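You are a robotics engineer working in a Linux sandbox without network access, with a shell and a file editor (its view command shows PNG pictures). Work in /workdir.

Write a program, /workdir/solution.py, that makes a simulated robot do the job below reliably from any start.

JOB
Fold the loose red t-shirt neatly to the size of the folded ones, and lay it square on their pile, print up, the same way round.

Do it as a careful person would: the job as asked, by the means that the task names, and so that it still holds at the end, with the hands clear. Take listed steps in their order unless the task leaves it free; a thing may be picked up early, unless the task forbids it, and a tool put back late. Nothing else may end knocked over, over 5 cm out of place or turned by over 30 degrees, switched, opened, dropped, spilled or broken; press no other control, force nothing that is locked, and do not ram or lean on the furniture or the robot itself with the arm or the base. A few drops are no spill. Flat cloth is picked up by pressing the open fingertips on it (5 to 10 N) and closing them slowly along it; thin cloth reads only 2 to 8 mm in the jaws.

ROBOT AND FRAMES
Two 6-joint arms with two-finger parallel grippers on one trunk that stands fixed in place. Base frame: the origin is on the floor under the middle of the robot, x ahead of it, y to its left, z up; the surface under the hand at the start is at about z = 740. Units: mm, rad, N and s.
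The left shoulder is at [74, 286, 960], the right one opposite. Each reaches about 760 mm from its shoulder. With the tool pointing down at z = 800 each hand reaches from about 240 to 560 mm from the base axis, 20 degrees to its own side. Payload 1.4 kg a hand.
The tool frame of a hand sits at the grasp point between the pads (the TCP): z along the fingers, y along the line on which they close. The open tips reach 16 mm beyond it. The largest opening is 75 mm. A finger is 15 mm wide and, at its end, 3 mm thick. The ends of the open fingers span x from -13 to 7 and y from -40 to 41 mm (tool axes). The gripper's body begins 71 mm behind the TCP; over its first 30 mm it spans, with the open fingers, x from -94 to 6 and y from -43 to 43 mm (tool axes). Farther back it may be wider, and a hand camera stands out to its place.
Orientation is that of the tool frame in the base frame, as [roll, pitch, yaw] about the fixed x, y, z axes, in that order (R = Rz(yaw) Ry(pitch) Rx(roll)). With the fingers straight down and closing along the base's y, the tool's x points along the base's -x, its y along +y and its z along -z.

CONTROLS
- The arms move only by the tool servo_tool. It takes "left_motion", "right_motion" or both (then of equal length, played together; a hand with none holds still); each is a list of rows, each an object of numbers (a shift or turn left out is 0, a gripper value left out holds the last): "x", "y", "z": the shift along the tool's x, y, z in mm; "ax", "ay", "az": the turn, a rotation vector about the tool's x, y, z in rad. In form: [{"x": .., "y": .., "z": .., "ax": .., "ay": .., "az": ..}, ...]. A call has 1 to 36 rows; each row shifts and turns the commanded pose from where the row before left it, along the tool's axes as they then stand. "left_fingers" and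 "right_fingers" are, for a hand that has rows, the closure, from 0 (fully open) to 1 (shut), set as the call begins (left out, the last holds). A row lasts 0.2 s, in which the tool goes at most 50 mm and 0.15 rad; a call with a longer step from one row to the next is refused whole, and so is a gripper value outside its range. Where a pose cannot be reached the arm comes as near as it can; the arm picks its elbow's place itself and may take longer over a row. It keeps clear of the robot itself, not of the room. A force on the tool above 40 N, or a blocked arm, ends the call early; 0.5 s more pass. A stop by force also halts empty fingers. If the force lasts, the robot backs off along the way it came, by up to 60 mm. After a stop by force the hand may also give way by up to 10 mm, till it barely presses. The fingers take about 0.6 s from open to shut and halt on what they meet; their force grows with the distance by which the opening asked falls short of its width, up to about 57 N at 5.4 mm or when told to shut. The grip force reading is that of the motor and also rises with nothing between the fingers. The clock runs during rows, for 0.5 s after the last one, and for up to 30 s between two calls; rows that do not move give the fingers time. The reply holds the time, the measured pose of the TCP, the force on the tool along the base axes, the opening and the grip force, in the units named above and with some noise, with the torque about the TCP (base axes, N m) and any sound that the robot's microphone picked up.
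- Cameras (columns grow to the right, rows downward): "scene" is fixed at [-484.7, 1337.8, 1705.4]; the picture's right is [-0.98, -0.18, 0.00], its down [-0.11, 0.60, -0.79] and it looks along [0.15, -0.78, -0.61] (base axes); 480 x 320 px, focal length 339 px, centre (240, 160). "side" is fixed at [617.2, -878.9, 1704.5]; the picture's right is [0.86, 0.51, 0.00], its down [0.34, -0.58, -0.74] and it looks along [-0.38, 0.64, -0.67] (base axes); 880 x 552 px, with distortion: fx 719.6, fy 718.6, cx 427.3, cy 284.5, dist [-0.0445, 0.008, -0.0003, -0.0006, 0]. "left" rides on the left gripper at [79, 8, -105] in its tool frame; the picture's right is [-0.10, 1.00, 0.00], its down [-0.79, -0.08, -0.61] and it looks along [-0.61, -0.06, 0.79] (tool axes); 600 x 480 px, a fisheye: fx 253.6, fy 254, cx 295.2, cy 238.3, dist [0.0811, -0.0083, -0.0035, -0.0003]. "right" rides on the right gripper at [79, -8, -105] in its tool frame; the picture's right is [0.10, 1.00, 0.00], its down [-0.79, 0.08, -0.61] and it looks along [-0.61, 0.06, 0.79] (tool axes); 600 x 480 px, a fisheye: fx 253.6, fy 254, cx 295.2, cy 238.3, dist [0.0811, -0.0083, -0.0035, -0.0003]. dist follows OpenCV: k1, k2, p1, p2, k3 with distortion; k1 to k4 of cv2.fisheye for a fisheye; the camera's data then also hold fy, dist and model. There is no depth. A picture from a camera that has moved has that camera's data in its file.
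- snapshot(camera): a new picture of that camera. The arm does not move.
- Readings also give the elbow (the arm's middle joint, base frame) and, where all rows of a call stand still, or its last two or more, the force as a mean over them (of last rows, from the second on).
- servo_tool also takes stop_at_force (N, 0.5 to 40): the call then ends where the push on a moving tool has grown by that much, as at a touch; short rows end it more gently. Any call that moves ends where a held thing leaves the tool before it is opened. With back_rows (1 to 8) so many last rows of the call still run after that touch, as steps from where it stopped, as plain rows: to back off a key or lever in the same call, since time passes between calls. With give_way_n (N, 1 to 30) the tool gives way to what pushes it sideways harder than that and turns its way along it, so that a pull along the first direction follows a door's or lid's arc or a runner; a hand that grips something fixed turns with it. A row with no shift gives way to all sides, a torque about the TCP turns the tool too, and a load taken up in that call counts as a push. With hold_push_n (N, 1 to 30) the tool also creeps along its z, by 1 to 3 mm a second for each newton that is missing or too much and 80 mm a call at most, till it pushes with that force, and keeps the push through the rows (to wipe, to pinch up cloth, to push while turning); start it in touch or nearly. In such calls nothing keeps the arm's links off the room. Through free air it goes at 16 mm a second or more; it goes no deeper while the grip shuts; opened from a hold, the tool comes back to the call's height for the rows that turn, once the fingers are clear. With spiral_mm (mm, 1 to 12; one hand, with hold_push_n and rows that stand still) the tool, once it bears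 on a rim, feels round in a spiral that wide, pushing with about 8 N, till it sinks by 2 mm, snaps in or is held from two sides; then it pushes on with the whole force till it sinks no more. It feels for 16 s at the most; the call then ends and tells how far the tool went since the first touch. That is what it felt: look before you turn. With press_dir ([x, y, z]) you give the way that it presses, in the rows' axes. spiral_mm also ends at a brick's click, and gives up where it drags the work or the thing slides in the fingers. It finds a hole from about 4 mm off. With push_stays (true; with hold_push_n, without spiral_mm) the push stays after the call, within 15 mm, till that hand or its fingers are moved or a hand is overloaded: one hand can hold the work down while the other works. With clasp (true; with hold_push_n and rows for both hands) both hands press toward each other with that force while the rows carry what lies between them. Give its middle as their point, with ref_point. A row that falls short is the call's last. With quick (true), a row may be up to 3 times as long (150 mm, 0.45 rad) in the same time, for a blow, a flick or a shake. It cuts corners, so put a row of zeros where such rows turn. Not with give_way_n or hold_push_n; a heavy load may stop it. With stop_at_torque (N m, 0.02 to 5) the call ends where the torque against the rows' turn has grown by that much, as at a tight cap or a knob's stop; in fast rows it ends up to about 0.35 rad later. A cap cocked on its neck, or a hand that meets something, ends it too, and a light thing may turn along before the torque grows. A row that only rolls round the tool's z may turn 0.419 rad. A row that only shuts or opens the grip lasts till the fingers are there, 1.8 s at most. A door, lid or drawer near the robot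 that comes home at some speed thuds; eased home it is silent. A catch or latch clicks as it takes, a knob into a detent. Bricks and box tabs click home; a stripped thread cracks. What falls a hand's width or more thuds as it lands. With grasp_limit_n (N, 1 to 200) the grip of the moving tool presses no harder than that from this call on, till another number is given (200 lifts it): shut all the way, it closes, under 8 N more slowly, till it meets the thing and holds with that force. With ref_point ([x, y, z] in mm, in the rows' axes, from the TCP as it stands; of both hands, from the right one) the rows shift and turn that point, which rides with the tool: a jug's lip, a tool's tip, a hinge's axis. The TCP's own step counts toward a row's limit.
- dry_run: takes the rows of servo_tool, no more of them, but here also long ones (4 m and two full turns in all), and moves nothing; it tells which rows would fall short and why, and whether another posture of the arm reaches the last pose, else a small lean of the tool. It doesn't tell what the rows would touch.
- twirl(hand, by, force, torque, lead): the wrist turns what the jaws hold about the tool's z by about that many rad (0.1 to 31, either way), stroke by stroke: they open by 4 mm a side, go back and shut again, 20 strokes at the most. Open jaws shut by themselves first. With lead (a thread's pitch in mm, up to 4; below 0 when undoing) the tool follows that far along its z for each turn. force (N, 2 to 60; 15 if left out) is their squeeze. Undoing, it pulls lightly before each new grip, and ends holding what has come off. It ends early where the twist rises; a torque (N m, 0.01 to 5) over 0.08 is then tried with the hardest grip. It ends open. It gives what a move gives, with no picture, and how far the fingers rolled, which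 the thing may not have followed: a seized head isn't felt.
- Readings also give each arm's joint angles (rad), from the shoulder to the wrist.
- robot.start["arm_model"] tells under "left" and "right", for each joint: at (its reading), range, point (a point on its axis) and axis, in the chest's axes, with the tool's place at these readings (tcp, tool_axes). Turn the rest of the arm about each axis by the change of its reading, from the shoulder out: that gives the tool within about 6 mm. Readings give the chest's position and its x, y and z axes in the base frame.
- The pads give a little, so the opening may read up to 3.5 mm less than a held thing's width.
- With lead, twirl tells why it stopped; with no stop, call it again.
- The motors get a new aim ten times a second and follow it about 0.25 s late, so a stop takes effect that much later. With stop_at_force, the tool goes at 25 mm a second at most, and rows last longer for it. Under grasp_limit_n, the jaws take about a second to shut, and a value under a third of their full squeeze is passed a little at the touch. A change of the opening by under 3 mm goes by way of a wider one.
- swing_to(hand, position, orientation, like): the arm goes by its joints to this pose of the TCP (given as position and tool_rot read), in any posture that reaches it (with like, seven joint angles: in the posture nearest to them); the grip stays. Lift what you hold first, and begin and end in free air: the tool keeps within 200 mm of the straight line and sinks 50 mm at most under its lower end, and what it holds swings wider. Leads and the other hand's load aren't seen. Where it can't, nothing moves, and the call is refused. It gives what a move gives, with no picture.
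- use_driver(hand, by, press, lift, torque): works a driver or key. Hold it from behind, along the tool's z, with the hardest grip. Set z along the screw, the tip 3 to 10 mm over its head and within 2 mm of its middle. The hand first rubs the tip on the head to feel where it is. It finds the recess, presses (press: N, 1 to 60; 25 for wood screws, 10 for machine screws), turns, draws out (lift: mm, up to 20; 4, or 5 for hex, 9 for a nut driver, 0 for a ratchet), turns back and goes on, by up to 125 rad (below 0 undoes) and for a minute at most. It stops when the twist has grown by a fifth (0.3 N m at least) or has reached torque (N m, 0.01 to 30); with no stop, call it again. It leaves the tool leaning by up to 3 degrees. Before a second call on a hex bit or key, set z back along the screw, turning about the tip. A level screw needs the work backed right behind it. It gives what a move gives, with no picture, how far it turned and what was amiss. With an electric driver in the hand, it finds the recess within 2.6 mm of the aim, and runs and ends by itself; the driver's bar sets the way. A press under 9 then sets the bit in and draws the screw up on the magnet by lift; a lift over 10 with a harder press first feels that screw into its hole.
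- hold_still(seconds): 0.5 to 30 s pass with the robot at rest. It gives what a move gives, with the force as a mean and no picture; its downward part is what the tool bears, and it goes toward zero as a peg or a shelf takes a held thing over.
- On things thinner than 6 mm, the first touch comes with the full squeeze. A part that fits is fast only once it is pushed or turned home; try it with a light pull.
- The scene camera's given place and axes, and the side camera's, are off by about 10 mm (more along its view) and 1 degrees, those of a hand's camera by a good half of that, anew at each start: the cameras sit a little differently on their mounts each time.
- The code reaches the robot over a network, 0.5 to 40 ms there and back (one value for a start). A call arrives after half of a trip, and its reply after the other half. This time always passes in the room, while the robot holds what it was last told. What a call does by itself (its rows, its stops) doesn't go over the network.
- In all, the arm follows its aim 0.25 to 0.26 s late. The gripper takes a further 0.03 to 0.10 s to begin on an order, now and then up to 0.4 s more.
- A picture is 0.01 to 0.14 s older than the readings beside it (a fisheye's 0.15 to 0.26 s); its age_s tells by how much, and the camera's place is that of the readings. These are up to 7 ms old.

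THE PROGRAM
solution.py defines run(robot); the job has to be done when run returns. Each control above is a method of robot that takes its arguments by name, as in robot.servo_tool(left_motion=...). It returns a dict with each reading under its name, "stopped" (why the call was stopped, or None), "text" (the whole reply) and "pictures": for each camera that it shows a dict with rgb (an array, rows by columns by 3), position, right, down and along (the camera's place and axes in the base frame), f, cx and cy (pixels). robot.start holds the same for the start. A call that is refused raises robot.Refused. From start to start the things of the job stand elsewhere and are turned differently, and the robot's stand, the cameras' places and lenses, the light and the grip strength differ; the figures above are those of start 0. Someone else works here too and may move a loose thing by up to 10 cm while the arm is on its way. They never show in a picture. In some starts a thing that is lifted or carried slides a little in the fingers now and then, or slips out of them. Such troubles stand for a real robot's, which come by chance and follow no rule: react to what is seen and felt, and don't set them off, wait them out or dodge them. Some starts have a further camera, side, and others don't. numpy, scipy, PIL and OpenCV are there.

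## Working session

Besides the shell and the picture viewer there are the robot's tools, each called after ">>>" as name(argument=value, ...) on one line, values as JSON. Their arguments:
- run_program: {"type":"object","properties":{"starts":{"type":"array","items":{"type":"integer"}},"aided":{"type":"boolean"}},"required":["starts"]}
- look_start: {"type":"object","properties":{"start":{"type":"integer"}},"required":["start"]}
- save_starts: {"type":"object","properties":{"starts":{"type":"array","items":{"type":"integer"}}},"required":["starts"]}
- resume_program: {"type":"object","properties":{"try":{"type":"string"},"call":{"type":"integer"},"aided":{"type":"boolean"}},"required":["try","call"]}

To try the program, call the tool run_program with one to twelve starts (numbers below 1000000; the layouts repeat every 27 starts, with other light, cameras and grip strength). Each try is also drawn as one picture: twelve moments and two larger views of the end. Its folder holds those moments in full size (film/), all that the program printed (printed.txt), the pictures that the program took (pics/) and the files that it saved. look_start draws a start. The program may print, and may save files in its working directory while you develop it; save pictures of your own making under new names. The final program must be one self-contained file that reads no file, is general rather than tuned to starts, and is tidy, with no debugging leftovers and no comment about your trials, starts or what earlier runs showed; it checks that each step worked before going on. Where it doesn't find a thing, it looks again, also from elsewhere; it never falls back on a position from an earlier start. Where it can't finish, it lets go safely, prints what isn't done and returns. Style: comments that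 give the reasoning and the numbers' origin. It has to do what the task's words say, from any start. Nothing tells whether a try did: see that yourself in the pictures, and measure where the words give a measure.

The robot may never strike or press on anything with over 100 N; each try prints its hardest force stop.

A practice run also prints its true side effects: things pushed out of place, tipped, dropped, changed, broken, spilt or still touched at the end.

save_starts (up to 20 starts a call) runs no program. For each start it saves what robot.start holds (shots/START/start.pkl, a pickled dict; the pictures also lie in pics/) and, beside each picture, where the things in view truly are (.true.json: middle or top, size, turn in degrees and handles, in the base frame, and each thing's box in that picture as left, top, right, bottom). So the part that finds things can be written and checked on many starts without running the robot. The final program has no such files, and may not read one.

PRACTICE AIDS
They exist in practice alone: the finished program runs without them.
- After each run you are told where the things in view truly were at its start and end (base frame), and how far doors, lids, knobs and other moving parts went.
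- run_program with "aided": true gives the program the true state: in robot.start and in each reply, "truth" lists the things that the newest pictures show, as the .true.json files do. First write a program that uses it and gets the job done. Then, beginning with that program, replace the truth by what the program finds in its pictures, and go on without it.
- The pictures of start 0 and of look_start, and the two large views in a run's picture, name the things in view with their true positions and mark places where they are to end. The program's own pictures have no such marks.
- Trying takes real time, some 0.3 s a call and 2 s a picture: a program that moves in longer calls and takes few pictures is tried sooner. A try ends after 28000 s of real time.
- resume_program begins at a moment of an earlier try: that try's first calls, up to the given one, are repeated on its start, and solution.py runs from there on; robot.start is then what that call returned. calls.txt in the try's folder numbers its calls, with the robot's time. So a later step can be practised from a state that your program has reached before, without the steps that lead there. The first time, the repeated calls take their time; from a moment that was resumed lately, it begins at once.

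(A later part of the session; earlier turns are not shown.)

```bash
cd /workdir; cat dev/p1_view.py
```

```text
# ---------------------------------------------------------------- pictures

RED = 0.15          # (R - G) / (R + G) is about 0.35 on the shirts and below 0 on the table
CLOTH = 5.5         # height at which the outline of flat cloth is seen
APEX = np.array([5.5, 2.1, 16.0])   # the corner of a finger's end that its camera sees (y from the jaw's face)
# A finger's cross-sections as (z, x from, x to, thickness); they fix what it hides.
FINGER = ((16, -13, 5, 3), (-20, -22, 6, 14), (-55, -40, 6, 34), (-75, -40, 6, 34))


class View:
    """A hand camera's picture with the readings that go with it."""

    def __init__(self, hand, arm, picture, reading):
        self.hand, self.arm, self.lens = hand, arm, picture
        self.rgb = picture["rgb"]
        self.q = np.array(reading[hand + "_joint angles"])[arm.used]
        self.tcp = np.array(reading[hand + "_position"], float)
        self.tool = Rotation.from_euler("xyz", reading[hand + "_tool_rot"]).as_matrix()
        self.gap = reading[hand + "_finger_gap"]
        axes = Rotation.from_matrix(np.array([picture[k] for k in ("right", "down", "along")]).T).as_matrix()
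        self.mount = self.tool.T @ (np.asarray(picture["position"]) - self.tcp), self.tool.T @ axes
        self.own = np.zeros(6)          # what this one picture is off by beyond the arm's errors
        self.place()
        colour = cv2.GaussianBlur(self.rgb.astype(np.float32), (0, 0), 0.9)
        r, g, b = cv2.split(colour)
        self.red = (r - g) / (r + g + 14)
        self.blue = (b - r) / (b + r + 14)
        self.light = g
        self.free = self.unhidden()

    def mounted(self, error):
        return self.mount[0] + error[12:15], turn(error[9:12]) @ self.mount[1]

    def pose(self, error=None):
        error = self.arm.error if error is None else error
        shift, rotation = self.arm.correction(self.q, error)
        position, axes = self.mounted(error)
        tool = rotation @ self.tool
        return self.tcp + shift + tool @ position + self.own[3:], turn(self.own[:3]) @ tool @ axes

    def place(self):
        self.position, self.axes = self.pose()

    def pixels(self, rays):
        """Fisheye projection of directions in camera axes."""
        k, across = self.lens["dist"], np.hypot(rays[..., 0], rays[..., 1]) + 1e-9
        t = np.minimum(np.arctan2(across, rays[..., 2]), 1.5)
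        scale = t * (1 + t**2 * (k[0] + t**2 * (k[1] + t**2 * (k[2] + t**2 * k[3])))) / across
        return np.stack([self.lens["cx"] + self.lens["f"] * scale * rays[..., 0],
                         self.lens["cy"] + self.lens["fy"] * scale * rays[..., 1]], -1)

    def rays(self, pixels):
        k = self.lens["dist"]
        a = (pixels - [self.lens["cx"], self.lens["cy"]]) / [self.lens["f"], self.lens["fy"]]
        t = bent = np.linalg.norm(a, axis=-1, keepdims=True) + 1e-9
        for _ in range(8):
            t = bent / (1 + t**2 * (k[0] + t**2 * (k[1] + t**2 * (k[2] + t**2 * k[3]))))
        return np.concatenate([a * np.sin(t) / bent, np.cos(t)], -1)

    def project(self, points):
        return self.pixels((points - self.position) @ self.axes)

    def ground(self, rays, height):
        """Where rays (camera axes) meet the level plane at this height over the table."""
        d = rays @ self.axes.T
        return self.position[:2] + d[..., :2] * ((TABLE + height - self.position[2]) / np.minimum(d[..., 2], -1e-3))[..., None]

    def on_hand(self, points, error=None):
        """Pixels of points given in tool axes."""
        position, axes = self.mounted(self.arm.error if error is None else error)
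        return self.pixels((points - position) @ axes)

    def unhidden(self):
        """Mask of the pixels inside the lens's circle that the hand itself does not cover."""
        hidden = np.zeros(self.rgb.shape[:2], np.uint8)
        for side in (-1, 1):
            corners = [[x, side * (self.gap / 2 + y), z] for z, x0, x1, w in FINGER for x in (x0, x1) for y in (0, w)]
            cv2.fillConvexPoly(hidden, cv2.convexHull(self.on_hand(np.array(corners, float)).astype(np.int32)), 1)
        top = int(self.on_hand(np.array([6.0, 0.0, -55.0]))[1])
        hidden[top:] = 1
        margin = 5 if self.arm.error.any() else 13      # the camera's mount is 10 px off until calibrated
        hidden = cv2.dilate(hidden, cv2.getStructuringElement(cv2.MORPH_ELLIPSE, (2 * margin + 1,) * 2))
        lens = np.zeros_like(hidden)
        cv2.circle(lens, (int(self.lens["cx"]), int(self.lens["cy"])), 292, 1, -1)
        lens[:3] = lens[:, :3] = lens[:, -3:] = 0
        return (lens > 0) & (hidden == 0)

    def edges(self):
        """Rays to the red's border, rays a pixel farther out, and whether table (else print) lies there."""
        def sample(image, p):
            return cv2.remap(image.astype(np.float32), p[None].astype(np.float32), None, cv2.INTER_LINEAR)[0]
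        mask = cv2.morphologyEx((self.red > RED).astype(np.uint8), cv2.MORPH_OPEN, np.ones((3, 3), np.uint8))
        found = [c[::2, 0] for c in cv2.findContours(mask, cv2.RETR_LIST, cv2.CHAIN_APPROX_NONE)[0] if len(c) > 12]
        p = np.vstack(found + [np.zeros((1, 2))]).astype(float)
        smooth = cv2.GaussianBlur(np.clip(self.red, -0.1, 0.4), (0, 0), 1.3)
        out = -unit(np.c_[sample(cv2.Sobel(smooth, -1, 1, 0), p), sample(cv2.Sobel(smooth, -1, 0, 1), p)])
        inner, outer = sample(self.red, p - 3 * out), sample(self.red, p + 3 * out)
        for _ in range(2):      # slide each point to where the redness is halfway between its sides
            slope = np.maximum(sample(self.red, p - out) - sample(self.red, p + out), 0.04) / 2
            p += out * np.clip((sample(self.red, p) - (inner + outer) / 2) / slope, -1, 1)[:, None]
        lighter = sample(self.light, p + 2 * out) / (sample(self.light, p - 3 * out) + 1)
        table = (sample(self.blue, p + 4 * out) > 0.03) & (sample(self.light, p + 4 * out) > 18)
        white = ~table & (lighter > 1.5) & (sample(self.light, p + 2 * out) > 110)
        keep = (table | white) & (inner > RED + 0.03) & (sample(self.free, p) > 0.99) & (sample(self.blue, p - 3 * out) < 0)
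        return self.rays(p[keep]), self.rays((p + out)[keep]), table[keep]


def fingertips(views):
    """Pixels of both fingers' ends. Only the fingers stay dark in every one of a hand's pictures."""
    bright = np.max([v.rgb.max(2) for v in views], 0).astype(np.float32)
    tips = []
    for side in (-1, 1):
        x, y = views[0].on_hand(APEX * [1, side, 1] + [0, side * views[0].gap / 2, 0]).astype(int)
        window = bright[y - 30:y + 45, x - 35:x + 35]
        dark = (window < (np.percentile(window, 8) + np.median(window[:12])) / 2).astype(np.uint8)
        _, label, stats, _ = cv2.connectedComponentsWithStats(dark)
        rows, columns = np.nonzero(label == 1 + np.argmax(stats[1:, cv2.CC_STAT_AREA]))
        end = rows <= rows.min() + 2
        tips.append([x - 35 + columns[end].mean(), y - 30 + rows.min() - 0.5])
    return np.array(tips)


def calibrate(views, arms, region):
    """Fit the arms' errors so that all pictures put the shirt's outline and print in the same place.

    Returns each picture's median misfit in mm."""
    size = len(Arm.SPREAD)
    first = {hand: i * size for i, hand in enumerate(HANDS)}
    spread = np.r_[Arm.SPREAD, Arm.SPREAD, np.tile([0.003] * 3 + [0.7] * 3, len(views))]
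    edges = [v.edges() for v in views]
    seen = {hand: fingertips([v for v in views if v.hand == hand]) for hand in HANDS}
    for gate in (45, 35, 25, 18, 12, 8, 6, 4, 4, 3, 3):
        state = np.r_[arms["left"].error, arms["right"].error, np.concatenate([v.own for v in views])]
        H, g = np.diag(spread**-2), -state / spread**2
        clouds = []
        for i, (view, (rays, beyond, table)) in enumerate(zip(views, edges)):
            # How the camera turns and shifts with each unknown.
            moves = np.zeros((6, len(state)))
            moves[:, 2 * size + 6 * i:2 * size + 6 * i + 6] = np.eye(6)
            for k, step in enumerate(np.diag(Arm.SPREAD * 0.05)):
                position, axes = view.pose(view.arm.error + step)
                moves[:, first[view.hand] + k] = np.r_[turn_of(axes @ view.axes.T), position - view.position] / step[k]
            # The hands are read right to a few millimetres, whatever their turn.
            arm_only = moves.copy()
            arm_only[:, 2 * size:] = arm_only[:, first[view.hand] + 9:first[view.hand] + 15] = 0
            shift = view.arm.correction(view.q)[0]
            J = arm_only[3:] + np.cross(arm_only[:3].T, view.tcp + shift - view.position).T
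            H += J.T @ J * 0.05
            g -= J.T @ shift * 0.05
            p = view.ground(rays, CLOTH)
            reach = np.c_[p - view.position[:2], np.full(len(p), TABLE + CLOTH - view.position[2])]
            use = (np.linalg.norm(reach[:, :2], axis=1) < -1.6 * reach[:, 2]) & region(p, gate + 15) & (table | (gate <= 8))
            along = view.ground(unit(rays + 0.004 * np.cross(rays, unit(beyond - rays))), CLOTH) - p
            normal = unit(along[:, ::-1] * [1, -1])
            pixel = ((view.ground(beyond, CLOTH) - p) * normal).sum(1)
            normal *= np.sign(pixel)[:, None]
            parallax = (reach[:, :2] * normal).sum(1) / -reach[:, 2]
            lifted = np.c_[normal, parallax]
            J = np.c_[np.cross(reach, lifted), lifted]
            clouds.append([x[use] for x in (p, normal, table, J, pixel, parallax)] + [moves])
        keys = [np.c_[p, gate * 1.5 * normal, 1e3 * table] for p, normal, table, *_ in clouds]
        misfits = [[] for _ in views]
        for b, (pb, nb, _, Jb, sb, hb, mb) in enumerate(clouds):
            tree = cKDTree(keys[b])
            for a, (pa, na, table, Ja, sa, ha, ma) in enumerate(clouds):
                if a == b or min(len(pa), len(pb)) < 20:
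                    continue
                distance, j = tree.query(keys[a], distance_upper_bound=gate + 2)
                i = np.nonzero(np.isfinite(distance))[0]
                j = j[i]
                miss = ((pa[i] - pb[j]) * unit(na[i] + nb[j])).sum(1)
                # Folded edges stand up to 10 mm higher than flat ones, so unlike viewing angles count less.
                noise = 0.3 + 0.25 * (sa[i]**2 + sb[j]**2) + (np.where(table[i], 4, 1) * (ha[i] - hb[j]))**2 + (gate / 4)**2 * (gate > 4)
                weight = 0.3 / len(views) / (noise + miss**2)
                J, moves = np.c_[Ja[i], -Jb[j]], np.vstack([ma, mb])
                H += moves.T @ (J.T * weight @ J) @ moves
                g -= moves.T @ (J.T @ (weight * miss))
                misfits[a].append(np.abs(miss))
        for hand in HANDS:
            view = next(v for v in views if v.hand == hand)
            ends = np.array([APEX * [1, side, 1] + [0, side * view.gap / 2, 0] for side in (-1, 1)])
            now = view.on_hand(ends).ravel()
            J = np.zeros((4, len(state)))
            for k, step in enumerate(np.diag(Arm.SPREAD * 0.05)):
                J[:, first[hand] + k] = (view.on_hand(ends, view.arm.error + step).ravel() - now) / step[k]
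            H += J.T @ J
            g += J.T @ (seen[hand].ravel() - now)
        state += np.linalg.solve(H, g)
        for hand in HANDS:
            arms[hand].error = state[first[hand]:first[hand] + size].copy()
        for view, own in zip(views, state[2 * size:].reshape(-1, 6)):
            view.own = own.copy()
            view.place()
    return [np.median(np.concatenate(m + [[9.0]])) for m in misfits]


GRID = 2.0                                              # mm per cell of the plan of the table
PLAN_X, PLAN_Y = np.arange(80, 900, GRID), np.arange(-760, 640, GRID)


def densify(polygon, spacing=3.0):
    """Evenly spaced points of a closed anticlockwise polygon, and its outward normals there."""
    closed = np.vstack([polygon, polygon[:1]])
    length = np.r_[0, np.cumsum(np.linalg.norm(np.diff(closed, axis=0), axis=1))]
    s = np.arange(0, length[-1], spacing)
    points = np.c_[np.interp(s, length, closed[:, 0]), np.interp(s, length, closed[:, 1])]
    along = unit(np.roll(points, -2, 0) - np.roll(points, 2, 0))
    return points, along[:, ::-1] * [1, -1]


class Patch:
    """One connected red area on the table: its outline, and the cells of white print in it."""

    def __init__(self, contour, white, known):
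        corner = [PLAN_X[0], PLAN_Y[0]]
        polygon = contour[:, 0, ::-1] * GRID + corner
        if cv2.contourArea(polygon.astype(np.float32), oriented=True) < 0:
            polygon = polygon[::-1]
        points, self.normals = densify(np.mean([np.roll(polygon, k, 0) for k in (-1, 0, 1)], 0))
        self.points = points + self.normals * GRID / 2       # contours run through the border cells' middles
        inside = cv2.drawContours(np.zeros(white.shape, np.uint8), [contour], -1, 1, -1)
        cells = np.argwhere(inside) * GRID + corner
        self.area, self.centre = len(cells) * GRID**2, cells.mean(0)
        self.print = np.argwhere(inside & white) * GRID + corner
        beyond = np.clip((self.points + 8 * self.normals - corner) / GRID, 0, np.array(white.shape) - 1).astype(int)
        self.seen = known[beyond[:, 0], beyond[:, 1]]        # false where the outline is only the end of the view

    def farthest(self, direction):
        reach = self.points @ unit(direction)
        return self.points[reach > reach.max() - 1.5].mean(0)

    def depth(self, point):
        """Distance of a point from the outline, positive inside."""
        return cv2.pointPolygonTest(self.points.astype(np.float32), (float(point[0]), float(point[1])), True)


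def patches(views, height=CLOTH):
    """The red areas that the views show, largest first, as seen at this height over the table."""
    cells = np.stack(np.meshgrid(PLAN_X, PLAN_Y, [TABLE + height], indexing="ij"), -1)[:, :, 0]
    red, table, white, known = np.zeros((4,) + cells.shape[:2], bool)
    for view in views:
        pixels = view.project(cells).astype(np.float32)
        redness, blueness, light, free = (cv2.remap(image.astype(np.float32), pixels, None, cv2.INTER_LINEAR)
                                          for image in (view.red, view.blue, view.light, view.free))
        free = (free > 0.99) & (np.linalg.norm(cells[..., :2] - view.position[:2], axis=-1) < 2.2 * (view.position[2] - TABLE))
        is_red, is_blue = free & (redness > RED), free & (redness < RED) & (blueness > 0.05)
        if not is_red.any() or not is_blue.any():
            continue
        is_white = free & ~is_red & (blueness < 0.05) & (light > 1.6 * np.median(light[is_red]))
        red |= is_red
        white |= is_white
        table |= is_blue & (light > 0.4 * np.median(light[is_blue]))
        known |= free
    # A raised edge hides the table behind it from one side only: what any view shows as table is table.
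    cloth = (red & ~table).astype(np.uint8)
    cloth = cv2.morphologyEx(cv2.morphologyEx(cloth, cv2.MORPH_CLOSE, np.ones((3, 3), np.uint8)), cv2.MORPH_OPEN, np.ones((3, 3), np.uint8))
    contours = cv2.findContours(cloth, cv2.RETR_EXTERNAL, cv2.CHAIN_APPROX_NONE)[0]
    found = [Patch(c, white, known) for c in contours if cv2.contourArea(c) * GRID**2 > 4000]
    return sorted(found, key=lambda patch: -patch.area)
```

```bash
cd /workdir; cat dev/m1.py; cat dev/aid.py
```

```text
import time, pickle
import cv2
import numpy as np
from scipy.spatial.transform import Rotation

_F=[]
def note(*a):
    if not _F: _F.append(open('trace.txt','w'))
    print(*a,file=_F[0]); _F[0].flush()
HANDS = ("left", "right")
SIDE = {"left": 1.0, "right": -1.0}
TABLE = 740.0
TIP = np.array([-3.0, 0.0, 16.0])
UP = np.array([0.0, 0.0, 1.0])

def turn(v): return cv2.Rodrigues(np.asarray(v, float))[0]
def turn_of(R): return Rotation.from_matrix(R).as_rotvec()
def unit(v): v=np.asarray(v,float); return v/max(np.linalg.norm(v),1e-9)
def heading(deg): return np.array([np.cos(np.radians(deg)), np.sin(np.radians(deg))])
def bearing(v): return float(np.degrees(np.arctan2(v[1], v[0])))
def at(xy, z): return np.array([xy[0], xy[1], TABLE+z], float)
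def down(yaw=0.0, tilt=0.0):
    return turn(UP*np.radians(yaw)) @ turn([0, -np.radians(tilt), 0]) @ np.diag([-1.0, 1.0, -1.0])
def lean(R, toward, deg):
    """swing the fingertips by deg toward a level direction"""
    t=unit([toward[0],toward[1],0]); return turn(np.cross(t,UP)*np.radians(deg))@R

class Arm:
    def __init__(self, model, chest):
        self.used = k = [i for i, a in enumerate(model["axis"]) if np.any(a)]
        self.q0 = np.array(model["at"])[k]
        self.axis = np.array([unit(a) for a in np.array(model["axis"])[k]])
        self.point = P = np.array(model["point"])[k] + chest
        self.range = np.array(model["range"])[k]
        self.tcp = np.array(model["tcp"]) + chest
        self.R0 = np.array(model["tool_axes"]).T
        self.base = P[0, :2]
        centre = P[5] + self.axis[5] * ((P[4] - P[5]) @ self.axis[5])
        self.centre = self.R0.T @ (centre - self.tcp)
        self.links = [np.linalg.norm(P[1, :2] - self.base)] + [np.linalg.norm(a - b) for a, b in ((P[1], P[2]), (P[2], P[3]), (P[3], centre))]
        self.wrist0 = self.q0[3] - self.posture(self.tcp, self.R0)[1]
    def posture(self, p, R):
        offset, upper, fore, wrist = self.links
        c = p + R @ self.centre
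        out = np.append(unit(c[:2] - self.base), 0.0)
        pitch = np.arctan2(R[:, 2] @ out, -R[2, 2])
        r = np.linalg.norm(c[:2] - self.base) - offset - wrist * np.sin(pitch)
        h = c[2] + wrist * np.cos(pitch) - self.point[1, 2]
        span = np.hypot(r, h)
        rise = np.arctan2(h, r) - np.arccos(np.clip((fore**2 + span**2 - upper**2) / (2 * fore * span), -1, 1))
        hinge = unit(out * np.cos(pitch) + UP * np.sin(pitch))
        roll = np.arctan2(hinge @ R[:, 1], -hinge @ R[:, 0])
        return span, rise - pitch, roll
    def reaches(self, p, R):
        span, bend, roll = self.posture(p, R)
        return (span < self.links[1] + self.links[2] - 12 and abs(bend + self.wrist0) < self.range[3, 1] - 0.05
                and abs(roll) < self.range[5, 1] - 0.05)
    def forward(self, q):
        R, t = np.eye(3), np.zeros(3)
        for axis, point, angle in zip(self.axis, self.point, q - self.q0):
            step = turn(axis * angle)
            t, R = t + R @ (point - step @ point), R @ step
        return R @ self.tcp + t, R @ self.R0
    def need(self, tip, R):
        for deg in range(0, 90, 2):
            Q = lean(R, tip[:2]-self.base, deg)
            if self.reaches(tip-Q@TIP, Q): return deg
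        return 90

class Bot:
    """poses are (fingertip point, R)"""
    def __init__(s,robot):
        s.r=robot; s.last=dict(robot.start); s.log=[]; s.t0=time.time()
        s.arm={h:Arm(robot.start['arm_model'][h],np.array(robot.start['chest position'])) for h in HANDS}
        s.cmd={h:s.pose(h) for h in HANDS}
        s.keep(robot.start)
    def keep(s,o,tag=''):
        s.last.update(o); s.log.append((tag,{k:v for k,v in o.items() if k!='pictures'},dict(s.cmd)))
    def pose(s,h):
        R=Rotation.from_euler('xyz',s.last[h+'_tool_rot']).as_matrix()
        return np.array(s.last[h+'_position'],float)+R@TIP,R
    def show(s,tag,hs=HANDS):
        for h in hs:
            p,R=s.pose(h)
            note(f"{tag:10s} t={s.last['clock']:.1f} r={time.time()-s.t0:.0f} {h[0]} p={p.round().astype(int)} off={(p-s.cmd[h][0]).round().astype(int)} rot={np.degrees(turn_of(R@s.cmd[h][1].T)).round(1)} F={s.last[h+'_force']} gap={s.last[h+'_finger_gap']} gf={s.last[h+'_finger_force']} {s.last.get('stopped') or ''}")
    def reachable(s,h,path):
        need=np.array([s.arm[h].need(p,R) for p,R in path],float)
        i=np.arange(len(path)); need=(need[None]-4*np.abs(i[None]-i[:,None])).max(1)
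        return [(p,lean(R,p[:2]-s.arm[h].base,d)) for (p,R),d in zip(path,need)]
    def play(s,tag,paths,gap={},step=40,**kw):
        n=max(len(v) for v in paths.values())
        paths={h:[s.cmd[h]]+s.reachable(h,[(np.array(p,float),R) for p,R in v]+[v[-1]]*(n-len(v))) for h,v in paths.items()}
        tcp=lambda q:q[0]-q[1]@TIP
        cost=np.max([[max(np.linalg.norm(tcp(a)-tcp(b))/step,np.linalg.norm(turn_of(a[1].T@b[1]))/0.135,1e-3) for a,b in zip(v,v[1:])] for v in paths.values()],0)
        cum=np.r_[0,np.cumsum(cost)]; m=int(np.ceil(cum[-1]-1e-6)); ts=np.interp(np.linspace(0,cum[-1],m+1)[1:],cum,np.arange(n+1))
        def sample(v,t):
            i=min(int(t),n-1); f=t-i; (p,R),(p2,R2)=v[i],v[i+1]
            return p+(p2-p)*f,R@turn(turn_of(R.T@R2)*f)
        for a in range(0,m,36):
            args=dict(kw)
            for h,v in paths.items():
                rows=[]
                for t in ts[a:a+36]:
                    q=sample(v,t); c=s.cmd[h]
                    rows.append(dict(zip(('x','y','z','ax','ay','az'),map(float,np.r_[c[1].T@(tcp(q)-tcp(c)),turn_of(c[1].T@q[1])].round(5)))))
                    s.cmd[h]=q
                args[h+'_motion']=rows
                if h in gap: args[h+'_fingers']=float(1-gap[h]/75)
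            o=s.r.servo_tool(**args); s.keep(o,tag)
            short=[l for l in o['text'].split('\n') if 'out of reach' in l or 'short' in l]
            if o['stopped'] or short:
                s.show(tag+'!',list(paths)); note('   ',short); print(tag,o['stopped'],short)
                for h in paths: s.cmd[h]=s.pose(h)
                return False
        s.show(tag,list(paths))
        return True
    def line(s,h,*goals,start=None,n=6):
        out=[]; p,R=start or s.cmd[h]
        for p2,R2 in goals:
            p2=np.array(p2,float); R2=R if R2 is None else R2; w=turn_of(R.T@R2)
            out+=[(p+(p2-p)*t,R@turn(w*t)) for t in np.arange(1,n+1)/n]; p,R=p2,R2
        return out
    def move(s,tag,goals,**kw):
        return s.play(tag,{h:s.line(h,*(g if isinstance(g,list) else [g])) for h,g in goals.items()},**kw)
    def snap(s,c):
        o=s.r.snapshot(camera=c); s.keep(o,'snap '+c); return o['pictures'][c]
    def dump(s): pickle.dump(s.log,open('log.pkl','wb'))
    def truth(s,name='red t-shirt'):
        for _,o,_ in s.log[::-1]:
            for t in o.get('truth',[]):
                if t['name']==name: return t
    def grip_pose(s,h,xy,yaw=None,tilt=0):
        A=s.arm[h]; az=bearing(xy-A.base)
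        R=down(az if yaw is None else yaw,tilt)
        if not A.reaches(at(xy,-25)-R@TIP,R) or not A.reaches(at(xy,30)-R@TIP,R):
            tilt=max(A.need(at(xy,z),down(az)) for z in (-25,30)); R=down(az,tilt)
        return R
    def pinch(s,tag,goals,gap=32,force=6,push=False):
        """goals: hand -> (xy, R)"""
        s.move(tag+'-hov',{h:[(at(xy,max(60,min(s.cmd[h][0][2]-TABLE,90))),R),(at(xy,22),R)] for h,(xy,R) in goals.items()},gap={h:gap for h in goals},step=48)
        g={}
        for h,(xy,R) in goals.items():
            r=np.linalg.norm(xy-s.arm[h].base); off=s.pose(h)[0]-s.cmd[h][0]; off[2]=0
            g[h]=(at(xy,4-force*(0.5+(r/350)**2))-0.7*off,R)
        s.move(tag+'-dn',g,step=14)
        s.play(tag+'-shut',{h:[s.cmd[h]] for h in goals},gap={h:0 for h in goals},**(dict(hold_push_n=force) if push else {}))
    def arc(s,h,xy0,xy1,height,R1=None,end=12,n=10,z0=4):
        R=s.cmd[h][1]; w=turn_of(R.T@(R if R1 is None else R1)); out=[(at(xy0,z0+6),R)]
        for t in np.arange(1,n+1)/n:
            f=(1-np.cos(np.pi*t))/2; f=0.5*f+0.5*t
            out.append((at(xy0+(xy1-xy0)*f,z0+(end-z0)*t+height*np.sin(np.pi*t)**0.8 if t<1 else end),R@turn(w*t)))
        return out
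    def release(s,tag,hs,gap=25,away=None):
        s.play(tag+'-open',{h:[s.cmd[h]] for h in hs},gap={h:gap for h in hs})
    def survey(s,tag,cams=HANDS):
        s.move(tag,{h:[(s.cmd[h][0]+[0,0,max(0,TABLE+70-s.cmd[h][0][2])],None),([335,290*SIDE[h],1085],down(-42*SIDE[h],30))] for h in HANDS},step=48)
        for c in cams: s.snap(c)
        T=s.truth(); note('   TRUTH',T['own_corners'],T['neck'],T['top_z'],T['lies_open'])
DISORDER=np.array([[177,99],[415,-131],[579,-242],[469,28],[601,24.]])
class Frame:
    def __init__(s,o,a,flip=1):
        s.o=np.array(o,float); s.a=a; s.eu=heading(a); s.ev=flip*heading(a+90); s.flip=flip
    def __call__(s,u,v): return s.o+u*s.eu+v*s.ev
    def inv(s,p): d=np.array(p)[:2]-s.o; return np.array([d@s.eu,d@s.ev]).round()
def procrustes(a,b):
    za=(a-a.mean(0))@[1,1j]; zb=(b-b.mean(0))@[1,1j]; d=np.angle((zb*za.conj()).sum())
    return d,a.mean(0),b.mean(0)
def start_frame(T):
    d,ma,mb=procrustes(DISORDER,np.array(T['own_corners']+[T['neck']])[:,:2])
    o=(np.array([601,24.])-ma)@[1,1j]*np.exp(1j*d)+mb@[1,1j]
    return Frame([o.real,o.imag],13+np.degrees(d))
NECKS={0:(601,24),1:(672,46),2:(650,-153),3:(647,0),4:(649,78),5:(691,38),6:(590,-37),7:(566,-78),8:(624,140),9:(591,68),10:(700,-25),11:(722,11),12:(611,-126),13:(621,103),14:(631,94),15:(629,55),16:(678,95),17:(621,-5),18:(656,71),19:(660,46),20:(645,42),21:(601,62),22:(603,75),23:(769,-117),24:(644,77),25:(695,86),26:(629,97)}
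def layout(T): return min(NECKS,key=lambda k:np.hypot(*(np.array(NECKS[k])-T['neck'][:2])))
def pile_of(b):
    best=None
    for _,o,_ in b.log:
        for t in o.get('truth',[]):
            if 'folded' in t['name'] and t['centre'][2]>760: best=t
    return best
def corner_spot(corner,e1,e2,yaw,gap,margin=3):
    """nearest spot to a corner at which both fingertips stand on the cloth"""
    c=heading(yaw+90); t=heading(yaw); e1=unit(e1); e2=unit(e2)
    N=np.array([unit(e2-e1*(e1@e2)),unit(e1-e2*(e1@e2))])
    return corner+np.linalg.solve(N,margin+(gap/2+1.5)*np.abs(N@c)+4*np.abs(N@t))
def yaw_of(R): return bearing([R[1,1],-R[0,1]])
def pick_yaw(b,h,xy,want):
    az=bearing(xy-b.arm[h].base); return az+(want-az+90)%180-90
def shut(b,tag,hs,mode,G):
    still={h:[b.cmd[h]] for h in hs}
    if mode=='auto': b.play(tag,still,gap={h:0 for h in hs})
    elif mode=='limit':
        b.play(tag+'0',still,gap={h:0 for h in hs},grasp_limit_n=7); b.play(tag,still,gap={h:0 for h in hs},grasp_limit_n=20)
    else:
        for g in np.arange(G-5,4,-5): b.play(tag+str(g),still,gap={h:g for h in hs})
        b.play(tag,still,gap={h:0 for h in hs})
def press(b,tag,goals,gap,force):
    b.move(tag+'-hov',{h:[(at(xy,max(60,min(b.cmd[h][0][2]-TABLE,90))),R),(at(xy,20),R)] for h,(xy,R) in goals.items()},gap={h:gap for h in goals},step=48)
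    g={}
    for h,(xy,R) in goals.items():
        r=np.linalg.norm(xy-b.arm[h].base); off=b.pose(h)[0]-b.cmd[h][0]; off[2]=0
        g[h]=(at(xy,4-force*(0.6+(r/350)**2))-0.9*off,R)
    b.move(tag+'-dn',g,step=14)
FLAT=np.array([[-420,170],[-420,-170],[-92,-262],[-92,262],[0,0.]])
MESS=np.array([[-396,168],[-217,-108],[-81,-254],[-128,34],[0,0.]])
def fit_frame(T,ref,idx,flip=1):
    pts=np.array(T['own_corners']+[T['neck']])[idx,:2]; a=ref[idx]*[1,flip]
    d,ma,mb=procrustes(a,pts); o=-(ma@[1,1j])*np.exp(1j*d)+mb@[1,1j]
    W=Frame([o.real,o.imag],np.degrees(d),flip); note('frame',W.o.round(),round(W.a),[W.inv(c) for c in T['own_corners']+[T['neck']]]); return W
def depth(b,h,xy,force): return 4-force*(0.6+(np.linalg.norm(xy-b.arm[h].base)/380)**2)
def tool(b,h,xy,yaw):
    R=down(yaw); d=max(b.arm[h].need(at(xy,z),R) for z in(-15,30)); return lean(R,xy-b.arm[h].base,d)
def rise(b,hs,dz=70): b.move('up',{h:(b.cmd[h][0]+[0,0,dz],None) for h in hs},step=45)
def grab(b,tag,g,G,F=5,look=True):
    press(b,tag,g,G,F)
    if look:
        for h in g: b.snap(h)
    b.play(tag+'-shut',{h:[b.cmd[h]] for h in g},gap={h:0 for h in g},grasp_limit_n=25)
    if min(b.last[h+'_finger_gap'] for h in g)<0.8: print('missed',tag); return False
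    return True
def hover(b,tag,g,gap):
    b.move(tag+'-hov',{h:[(at(xy,max(55,min(b.cmd[h][0][2]-TABLE,90))),R),(at(xy,18),R)] for h,(xy,R) in g.items()},gap=gap if isinstance(gap,dict) else {h:gap for h in g},step=48)
    fix={h:(b.cmd[h][0]+np.r_[0.9*(xy-b.pose(h)[0][:2]),TABLE+12-b.pose(h)[0][2]],None) for h,(xy,R) in g.items()}
    b.move(tag+'-fix',fix)
def push(b,tag,paths,F,**kw):
    ok=b.play(tag,paths,hold_push_n=F,**kw)
    return ok
def bear(b,tag,hs,F,**kw): return push(b,tag,{h:[b.cmd[h]] for h in hs},F,**kw)
def unpress(b,hs,dz=22,tag='off'):
    for h in hs: b.cmd[h]=(np.r_[b.cmd[h][0][:2],b.pose(h)[0][2]-10],b.cmd[h][1])
    b.move(tag,{h:(b.cmd[h][0]+[0,0,dz+10],None) for h in hs},step=25)
    for h in hs: b.cmd[h]=(b.pose(h)[0]+[0,0,3],b.cmd[h][1])
def grab(b,tag,g,G,F=5,look=True):
    hover(b,tag,g,G); bear(b,tag+'-dn',g,F)
    if look:
        for h in g: b.snap(h)
    bear(b,tag+'-shut',g,F,gap={h:0 for h in g},grasp_limit_n=25)
    unpress(b,g,14,tag+'-up')
    if min(b.last[h+'_finger_gap'] for h in g)<0.8:
        print('missed',tag); b.release(tag,g,G); return False
    return True
def glide(b,h,pts,Rs):
    z=b.cmd[h][0][2]; off=b.cmd[h][0][:2]-pts[0]
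    return [(np.r_[p+off*(1-i/(len(pts)-1)),z],R) for i,(p,R) in enumerate(zip(pts,Rs))][1:]

def settle(b,tag,g,z,tol=2.5,n=3):
    for i in range(n):
        err={h:at(xy,z)-b.pose(h)[0] for h,(xy,R) in g.items()}
        if max(np.abs(e*[1,1,.6]).max() for e in err.values())<tol: break
        b.move(tag,{h:(b.cmd[h][0]+e*0.85,None) for h,e in err.items()})
def hover(b,tag,g,gap,z=0):
    b.move(tag+'-hov',{h:[(at(xy,max(z+55,min(b.cmd[h][0][2]-TABLE,z+90))),R),(at(xy,z+17),R)] for h,(xy,R) in g.items()},gap=gap if isinstance(gap,dict) else {h:gap for h in g},step=48)
    settle(b,tag+'-fix',g,z+14)
def still(b,tag,hs,n,gap={},**kw):
    a=dict(kw)
    for h in hs:
        a[h+'_motion']=[{'x':0.}]*n
        if h in gap: a[h+'_fingers']=float(1-gap[h]/75)
    b.keep(b.r.servo_tool(**a),tag); b.show(tag,hs)
def bear(b,tag,hs,F,n=8,**kw): still(b,tag,hs,n,hold_push_n=F,**kw)
def grab(b,tag,g,G,F=5,look=True,z=0):
    hover(b,tag,g,G,z); bear(b,tag+'-dn',g,F)
    if look:
        for h in g: b.snap(h)
    bear(b,tag+'-shut',g,F,n=1,gap={h:0 for h in g},grasp_limit_n=25)
    unpress(b,g,14,tag+'-up')
    if min(b.last[h+'_finger_gap'] for h in g)<0.8:
        print('missed',tag); b.release(tag,g,G); return False
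    return True
```

```bash
cd /workdir; cat dev/e7.py; cat dev/c1.py; cat dev/fake.py
```

```text
VAR={0:dict(carry='fold',ym=0,gap=0,F=2,lean=20,v=-160),7:dict(carry='open',ym=-20,gap=30,F=2,lean=20,v=-140),10:dict(carry='fold',ym=-20,gap=12,F=3,lean=5,v=-150)}
def run(robot):
    b=Bot(robot); T=b.truth(); k=layout(T); V=VAR.get(k,VAR[0]); note('layout',k,V)
    try: job(b,V)
    finally: b.dump()
def job(b,V):
        W=fit_frame(b.truth(),MESS,[0,1,2,3,4]); ym=V['ym']
        c0=W(-215,0); c1=np.array([480.,ym]); a1=-50
        Wt=lambda t:(lambda a,c:Frame(c+215*heading(a),a))(W.a+(a1-W.a)*t,c0+(c1-c0)*t)
        pts={'left':(-175,125),'right':(-120,-170)}; y0={'left':-5,'right':35}; ts=np.linspace(0,1,11)
        hover(b,'slide',{h:(W(*pts[h]),tool(b,h,W(*pts[h]),y0[h])) for h in HANDS},20)
        bear(b,'slide-dn',HANDS,3)
        push(b,'slide',{h:glide(b,h,[Wt(t)(*pts[h]) for t in ts],[down(y0[h]+(a1-W.a)*t*.6) for t in ts]) for h in HANDS},3,step=20)
        unpress(b,HANDS)
        b.survey('s0',['right'])
        W=fit_frame(b.truth(),MESS,[1,2,4]); c=np.array(b.truth()['own_corners'][1][:2]); d=unit(W(-420,-170)-W(-217,-108))
        e=W(-420,V['v']); p=c+[0,0]+12*W.ev; d=unit(e-p); p=p-22*d; e=e+25*d; pin=p-150*d
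        Rb=down(bearing(-d),-V['lean']*.4)
        hover(b,'brush',{'left':(p,Rb),'right':(pin,tool(b,'right',pin,20))},{'left':V['gap'],'right':30})
        bear(b,'pin',['right'],8,push_stays=True); bear(b,'brush-dn',['left'],V['F'])
        push(b,'brush1',{'left':glide(b,'left',[p+(e-p)*t*.55 for t in ts],[down(bearing(-d),-V['lean']*(.4+.6*t)) for t in ts])},V['F'],step=20)
        b.snap('left'); b.snap('side'); q=b.cmd['left'][0][:2]
        push(b,'brush2',{'left':glide(b,'left',[q+(e-q)*t for t in ts],[down(bearing(-d),-max(V['lean'],20*t)) for t in ts])},V['F'],step=20)
        b.snap('left')
        unpress(b,HANDS); b.survey('s1',['right'])
        T=b.truth(); W=fit_frame(T,MESS,[2,3,4])
        if W.inv(T['own_corners'][1])[0]>-370: return print('not unfolded')
        g={'left':W(-385,-91),'right':W(-35,-97)}
        if not grab(b,'ridge',{h:(g[h],tool(b,h,g[h],W.a)) for h in HANDS},40): return b.survey('x')
        m0=(g['left']+g['right'])/2; y1=10
        def both(m,a,z,half=173): return {h:(at(m-SIDE[h]*half*heading(a),z),down(max(a,-78) if h=='right' and m[0]<400 else a)) for h in HANDS}
        def go(tag,way,**kw): return b.move(tag,{h:[both(*w)[h] for w in way] for h in HANDS},**kw)
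        go('lift',[(m0,W.a,60),(m0+[-30,0],W.a-10,170),(np.array([300,y1]),-75,300),(np.array([225,y1]),-90,368)],step=35)
        b.snap('side')
        go('lay',[(np.array([255,y1]),-90,338),(np.array([460,y1]),-90,130),(np.array([585,y1]),-90,16)],step=30)
        b.snap('side')
        b.release('lay',HANDS,30); b.survey('s2')
        T=b.truth(); W=fit_frame(T,FLAT,[0,3,4],-1); oc=np.array(T['own_corners'])[:,:2]
        g={'left':oc[0]+14*W.eu-2*W.ev,'right':oc[3]-3*W.eu-4*W.ev}
        if not grab(b,'side',{h:(g[h],tool(b,h,g[h],W.a+(0 if h=='left' else 180))) for h in HANDS},40): return b.survey('x')
        b.play('side',{'left':b.arc('left',g['left'],W(-406,2*91-170+8),50,end=24)[1:],'right':b.arc('right',g['right'],W(-95,2*97-262+10),120,end=28)[1:]},step=30)
        b.release('side',HANDS,30); b.survey('s3')
        T=b.truth(); oc=np.array(T['own_corners'])[:,:2]; neck=np.array(T['neck'][:2]); hem=(oc[0]+oc[1])/2
        W=Frame(neck,bearing(neck-hem),-1); note('strip',W.o,W.a,[W.inv(c) for c in oc])
        p=hem+3*W.eu
        if not grab(b,'half',{'left':(p,tool(b,'left',p,W.a+90))},40): return b.survey('x')
        b.play('half',{'left':b.arc('left',p,W(-20,0),140,end=36,n=14)[1:]},step=30)
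        b.snap('side')
        b.release('half',['left'],30); b.survey('s4')
        b.move('pile',{'right':([330,-330,1050],down(-35,20))}); b.snap('right')
        P=pile_of(b); Q=Frame(P['centre'][:2],P['yaw']+90); note('pile',Q.o,Q.a)
        T=b.truth(); W=Frame(T['neck'][:2],W.a,-1); note(T); h='right'; s=1 if V['carry']=='open' else -1
        p=W(-14,0) if s>0 else W(-205,0)
        if not grab(b,'packet',{h:(p,tool(b,h,p,W.a+90))},60 if s>0 else 50): return b.survey('x')
        b.move('lift',{h:[(at(p,40),None),(at(W(-110,0),255),None)]},step=25); b.snap('side'); b.snap('left')
        yaw=Q.a+90
        b.move('carry',{h:[(at(W(-110,0)+[-40,-60],280),down(yaw/2)),(at(Q(-s*110,0),280),down(yaw))]},step=30); b.snap('side'); b.snap('left')
        b.move('put',{h:[(at(Q(-s*85,0),245),None),(at(Q(s*98,0),72),None)]},step=25); b.snap('side')
        b.release('put',[h],50); rise(b,[h])
        b.move('pile',{'right':([330,-330,1050],down(-35,20))}); b.snap('right'); b.snap('side')
        note(b.truth())
POSES=[(335,290,1085,-42,30),(380,150,880,-5,0),(540,150,850,-75,0),(300,170,830,-85,0),(430,170,860,40,0),(330,230,1040,-50,5),(470,190,1020,-30,20),(400,140,800,-30,0),(335,290,1085,-42,30)]
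def run(robot):
    b=Bot(robot)
    for i,(x,y,z,yaw,tilt) in enumerate(POSES):
        b.move('c%d'%i,{h:([x,y*SIDE[h],z],down(yaw*SIDE[h],tilt)) for h in HANDS},step=48)
        time.sleep(0.5)
        for h in HANDS: b.snap(h)
    b.snap('scene')
    b.dump()
import pickle,sys,numpy as np,json,glob,importlib.util,os
from scipy.spatial.transform import Rotation as Rot
class Fake:
    Refused=Exception
    def __init__(s,k):
        s.start=pickle.load(open(f'/workdir/shots/{k}/start.pkl','rb')); th=[]
        for f in glob.glob(f'/workdir/shots/{k}/pics/*.true.json'): th+=json.load(open(f))['things']
        s.start['truth']=th; s.t=0
        s.p={h:[np.array(s.start[h+'_position'],float),Rot.from_euler('xyz',s.start[h+'_tool_rot']).as_matrix()] for h in('left','right')}
    def rep(s):
        o={k:v for k,v in s.start.items() if k!='pictures'}; o['stopped']=None; o['text']=''; o['clock']=s.t
        for h,(p,R) in s.p.items(): o[h+'_position']=list(p); o[h+'_tool_rot']=list(Rot.from_matrix(R).as_euler('xyz')); o[h+'_finger_gap']=3.0
        return o
    def servo_tool(s,**a):
        n=set()
        for h in s.p:
            rows=a.get(h+'_motion')
            if rows is None: continue
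            n.add(len(rows)); assert 1<=len(rows)<=36
            assert 0<=a.get(h+'_fingers',0)<=1
            for r in rows:
                d=np.array([r.get(k,0) for k in 'xyz']); w=np.array([r.get(k,0) for k in('ax','ay','az')])
                assert np.linalg.norm(d)<=50 and np.linalg.norm(w)<=.15,(d,w)
                s.p[h][0]=s.p[h][0]+s.p[h][1]@d; s.p[h][1]=s.p[h][1]@Rot.from_rotvec(w).as_matrix()
        assert len(n)==1; s.t+=n.pop()*.2+.5
        return s.rep()
    def hold_still(s,seconds): s.t+=seconds; return s.rep()
    def snapshot(s,camera): return dict(pictures={camera:s.start['pictures'].get(camera)},truth=s.start['truth'])
os.chdir('/tmp'); sp=importlib.util.spec_from_file_location('sol','/workdir/solution.py'); m=importlib.util.module_from_spec(sp); sp.loader.exec_module(m)
for k in sys.argv[1:]: m.run(Fake(int(k)))
```

View /workdir/start0/pics/000_side.png

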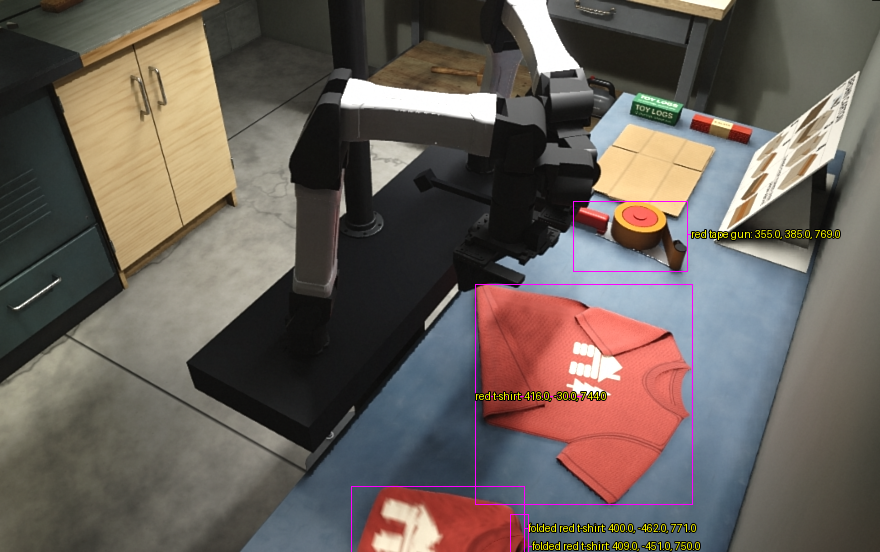

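```bash
cd /workdir; ls runs; python3 dev/lay.py; cat dev/tcal.py; cat dev/ld.py; cat dev/tags.py; cat dev/sheet.py; cat dev/crop.py
```

```text
003_start0
004_start0
004_start5
004_start6
005_start0
005_start1
005_start10
005_start15
005_start20
005_start5
005_start6
005_start7
006_start0
006_start13
006_start14
006_start6
006_start7
006_start9
007_start0
007_start10
007_start7
008_start0
008_start10
008_start7
009_start0
009_start10
009_start7
010_start0
010_start10
010_start12
010_start14
010_start23
010_start4
0 neck [601  24] 13 Lhem [154  95] Rhem [ 230 -236] cuffL [432  79] [430 206] pile [400.0, -462.0] -73.0 gun [355.0, 385.0] side
1 neck [672  46] 2 Lhem [246 202] Rhem [ 258 -138] cuffL [517 133] [539 258] pile [442.0, -420.0] -97.0 gun [406.0, 435.0] side
2 neck [ 650 -153] -25 Lhem [341 179] Rhem [ 197 -129] cuffL [551  -5] [627  96] pile [389.0, -515.0] -81.0 gun [406.0, 335.0] side
3 neck [647   0] -29 Lhem [361 352] Rhem [197  54] cuffL [558 154] [641 250] pile [434.0, -334.0] -98.0 gun [406.0, 485.0] side
4 neck [649  78] -17 Lhem [298 364] Rhem [198  40] cuffL [531 211] [593 322] pile [390.0, -307.0] -80.0 gun [405.0, 535.0] side
5 neck [691  38] -6 Lhem [293 254] Rhem [255 -84] cuffL [551 147] [591 267] pile [459.0, -414.0] -74.0 gun [0, 0] side
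6 neck [590 -37] -7 Lhem [194 182] Rhem [ 153 -155] cuffL [451  73] [491 193] pile [350.0, -386.0] -93.0 gun [406.0, 435.0] side
7 neck [566 -78] -17 Lhem [213 205] Rhem [ 115 -121] cuffL [447  54] [508 165] pile [399.0, -470.0] -94.0 gun [356.0, 385.0] side
8 neck [624 140] -6 Lhem [223 350] Rhem [189  12] cuffL [482 246] [520 367] pile [364.0, -326.0] -91.0 gun [405.0, 535.0] side
9 neck [591  68] 0 Lhem [171 238] Rhem [ 171 -102] cuffL [439 160] [465 284] pile [426.0, -397.0] -85.0 gun [356.0, 435.0] side
10 neck [700 -25] 4 Lhem [269 113] Rhem [ 294 -226] cuffL [542  55] [558 181] pile [394.0, -468.0] -80.0 gun [406.0, 385.0] side
11 neck [722  11] -17 Lhem [373 299] Rhem [271 -25] cuffL [605 145] [667 255] pile [0, 0] None gun [455.0, 486.0] side
12 neck [ 611 -126] -26 Lhem [307 211] Rhem [159 -95] cuffL [514  23] [592 124] pile [317.0, -488.0] -91.0 gun [356.0, 335.0] side
13 neck [621 103] 6 Lhem [186 228] Rhem [ 222 -111] cuffL [461 178] [473 304] pile [338.0, -342.0] -90.0 gun [356.0, 485.0] side
14 neck [631  94] 13 Lhem [184 166] Rhem [ 260 -166] cuffL [463 149] [460 276] pile [396.0, -399.0] -95.0 gun [356.0, 435.0] side
15 neck [629  55] 4 Lhem [198 193] Rhem [ 223 -146] cuffL [471 135] [488 261] pile [362.0, -412.0] -84.0 gun [406.0, 435.0] side
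16 neck [678  95] -19 Lhem [334 390] Rhem [225  68] cuffL [563 231] [627 340] pile [427.0, -305.0] -96.0 gun [405.0, 535.0] side
17 neck [621  -5] -22 Lhem [294 309] Rhem [168  -7] cuffL [514 137] [584 243] pile [432.0, -341.0] -102.0 gun [356.0, 485.0] side
18 neck [656  71] 12 Lhem [209 150] Rhem [ 280 -183] cuffL [488 129] [487 256] pile [478.0, -382.0] -98.0 gun [405.0, 435.0] side
19 neck [660  46] -20 Lhem [324 350] Rhem [207  30] cuffL [549 185] [616 292] pile [467.0, -352.0] -101.0 gun [406.0, 485.0] side
20 neck [645  42] -6 Lhem [244 253] Rhem [210 -86] cuffL [503 148] [541 269] pile [513.0, -401.0] -90.0 gun [405.0, 435.0] side
21 neck [601  62] -6 Lhem [201 274] Rhem [166 -64] cuffL [459 169] [498 290] pile [362.0, -294.0] -78.0 gun [405.0, 535.0] side
22 neck [603  75] -9 Lhem [216 310] Rhem [161 -25] cuffL [468 191] [513 309] pile [425.0, -365.0] -74.0 gun [406.0, 485.0] side
23 neck [ 769 -117] -8 Lhem [377 111] Rhem [ 329 -226] cuffL [631  -4] [675 115] pile [412.0, -532.0] -85.0 gun [456.0, 335.0] side
24 neck [644  77] -7 Lhem [248 297] Rhem [207 -41] cuffL [505 187] [545 307] pile [444.0, -360.0] -74.0 gun [455.0, 486.0] side
25 neck [695  86] -2 Lhem [281 269] Rhem [270 -71] cuffL [546 182] [576 306] pile [441.0, -385.0] -90.0 gun [456.0, 485.0] side
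26 neck [629  97] -20 Lhem [291 399] Rhem [176  79] cuffL [517 235] [583 343] pile [405.0, -317.0] -85.0 gun [0, 0] side
import sys; from ld import *
exec(open('/workdir/dev/p0_base.py').read()+open('/workdir/dev/p1_view.py').read())
np.set_printoptions(suppress=True,linewidth=200,precision=1)
def setup(run,sel=None):
    st,V=load_run(run); arms={h:Arm(st['arm_model'][h],np.array(st['chest position'])) for h in HANDS}
    views=[View(h,arms[h],st['pictures'][h],st) for h in HANDS]+[View(c,arms[c],r['pictures'][c],r) for _,c,r in V if c in HANDS]
    return st,arms,views
def plot(views,truth,s=1.2):
    im=np.zeros((int(760/s),int(1000/s),3),np.uint8)
    for i,v in enumerate(views):
        r,_,t=v.edges(); p=v.ground(r,CLOTH); ok=np.linalg.norm(p-v.position[:2],axis=1)<2*(v.position[2]-TABLE)
        c=cv2.cvtColor(np.uint8([[[(i*37)%180,200,255]]]),cv2.COLOR_HSV2BGR)[0,0]
        u=((450-p[ok,1])/s).astype(int); w=((860-p[ok,0])/s).astype(int); k=(u>=0)&(w>=0)&(u<im.shape[1])&(w<im.shape[0]); im[w[k],u[k]]=c
    for q in truth: cv2.circle(im,(int((450-q[1])/s),int((860-q[0])/s)),5,(255,255,255),1)
    return im
MESS=np.array([[-396,168],[-217,-108],[-81,-254],[-128,34],[0,0.]]); ALL=[]
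def true_frame(T):
    b=np.array(T['own_corners']+[T['neck']])[:,:2]@[1,1j]; a=MESS@[1,1j]; d=np.angle(((b-b.mean())*(a-a.mean()).conj()).sum()); o=b.mean()-a.mean()*np.exp(1j*d)
    return Frame([o.real,o.imag],np.degrees(d))
if __name__=='__main__':
    TIPW=float(sys.argv[1]); ims=[]
    for run in sys.argv[2:]:
        st,arms,views=setup(run); t=time.time()
        T=[t for t in st['truth'] if t['name']=='red t-shirt'][0]; W=true_frame(T)
        m=calibrate(views,arms,lambda p,d:(lambda q:(q[:,0]<15+d)&(q[:,0]>-420-d)&(q[:,1]<170+d)&(q[:,1]>-262-d))(W.local(p))); print(run[-12:],'t',round(time.time()-t,1),'misfit',np.array(m))
        for h in HANDS:
            e=arms[h].error; vs=[v for v in views if v.hand==h]; v=vs[0]
            ends=np.array([APEX*[1,s,1]+[0,s*v.gap/2,0] for s in(-1,1)])
            print('  ',h[0],'dq',np.degrees(e[:6]),'sag',np.degrees(e[6:9]*10),'cam',np.degrees(e[9:12]),e[12:],'tip px',(fingertips(vs)-v.on_hand(ends)).ravel(),'own',np.degrees(np.std([v.own[:3] for v in vs])).round(2),np.std([v.own[3:] for v in vs]).round(2))
        T=[t for t in st['truth'] if t['name']=='red t-shirt'][0]
        ALL.append(np.vstack([W.local(v.ground(v.edges()[0],CLOTH)) for v in views if v.position[2]>1080]))
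    im=np.zeros((1040,1000,3),np.uint8); im[::100]=60; im[:,::100]=60; C=[(255,255,255),(0,0,255),(0,255,0),(255,100,0),(0,255,255),(255,0,255)]
    for p,c in zip(ALL,C*3):
        u=((200-p[:,1])*2).astype(int); w=((50-p[:,0])*2).astype(int); k=(u>=0)&(w>=0)&(u<1000)&(w<1040); im[w[k],u[k]]=c
    cv2.imwrite('/workdir/view/a.png',im)
import pickle,glob,json,cv2,numpy as np
def load_run(run):
    """start dict and list of (tag of the step before, camera, reading+picture)"""
    L=pickle.load(open(run+'/log.pkl','rb')); out=[]
    def pic(f):
        c=json.load(open(f[:-4]+'.json')); c['rgb']=cv2.imread(f)[...,::-1].copy()
        for k in('position','right','down','along','dist'):
            if k in c: c[k]=np.array(c[k])
        return c
    start=dict(L[0][1]); start['pictures']={c:pic(f'{run}/pics/000_{c}.png') for c in('left','right')}
    fs=sorted(f for f in glob.glob(run+'/pics/*.png') if '/000_' not in f); k=0; prev=''; last=dict(start)
    for tag,o,c in L[1:]:
        last.update(o)
        if tag.startswith('snap'):
            cam=tag[5:]; r=dict(last); r['pictures']={cam:pic(fs[k])}; r['file']=fs[k]; k+=1; out.append((prev,cam,r))
        else: prev=tag
    return start,out
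import sys,pickle,re,glob
# tags.py run regex : picture files whose preceding step matches
for run in sys.argv[2:]:
    L=pickle.load(open(run+'/log.pkl','rb')); prev=''; fs=sorted(f for f in glob.glob(run+'/pics/*.png') if '/000_' not in f); k=0
    for tag,o,c in L[1:]:
        if tag.startswith('snap'):
            if re.search(sys.argv[1],prev+' '+tag[5:]): print(fs[k])
            k+=1
        else: prev=tag
import sys,glob,cv2,numpy as np,os
# sheet.py out cols scale files...
out,cols,sc=sys.argv[1],int(sys.argv[2]),float(sys.argv[3]); fs=sys.argv[4:]
W,H=int(600*sc),int(480*sc); ims=[]
for f in fs:
    im=cv2.imread(f); k=min(W/im.shape[1],H/im.shape[0]); im=cv2.resize(im,None,fx=k,fy=k,interpolation=cv2.INTER_AREA if k<1 else cv2.INTER_CUBIC)
    c=np.zeros((H,W,3),np.uint8); c[:im.shape[0],:im.shape[1]]=im[:H,:W]
    cv2.putText(c,os.path.basename(f)[:-4],(4,14),0,0.5,(0,255,255),1); ims.append(c)
while len(ims)%cols: ims.append(ims[0]*0)
cv2.imwrite(out,np.vstack([np.hstack(ims[i:i+cols]) for i in range(0,len(ims),cols)]))
import sys,cv2,numpy as np
# crop.py out cols x0 y0 x1 y1 scale files...
out,cols=sys.argv[1],int(sys.argv[2]); x0,y0,x1,y1=map(int,sys.argv[3:7]); k=float(sys.argv[7]); ims=[]
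for f in sys.argv[8:]:
    im=cv2.imread(f)[y0:y1,x0:x1].astype(np.float32); im=255*np.clip(im/np.percentile(im,99.5),0,1)**0.75
    im=cv2.resize(im.astype(np.uint8),None,fx=k,fy=k,interpolation=cv2.INTER_CUBIC)
    cv2.putText(im,f.split('/')[-3][4:]+' '+f.split('/')[-1][:-4],(4,14),0,0.5,(0,255,255),1); ims.append(im)
while len(ims)%cols: ims.append(ims[0]*0)
cv2.imwrite(out,np.vstack([np.hstack(ims[i:i+cols]) for i in range(0,len(ims),cols)]))
```

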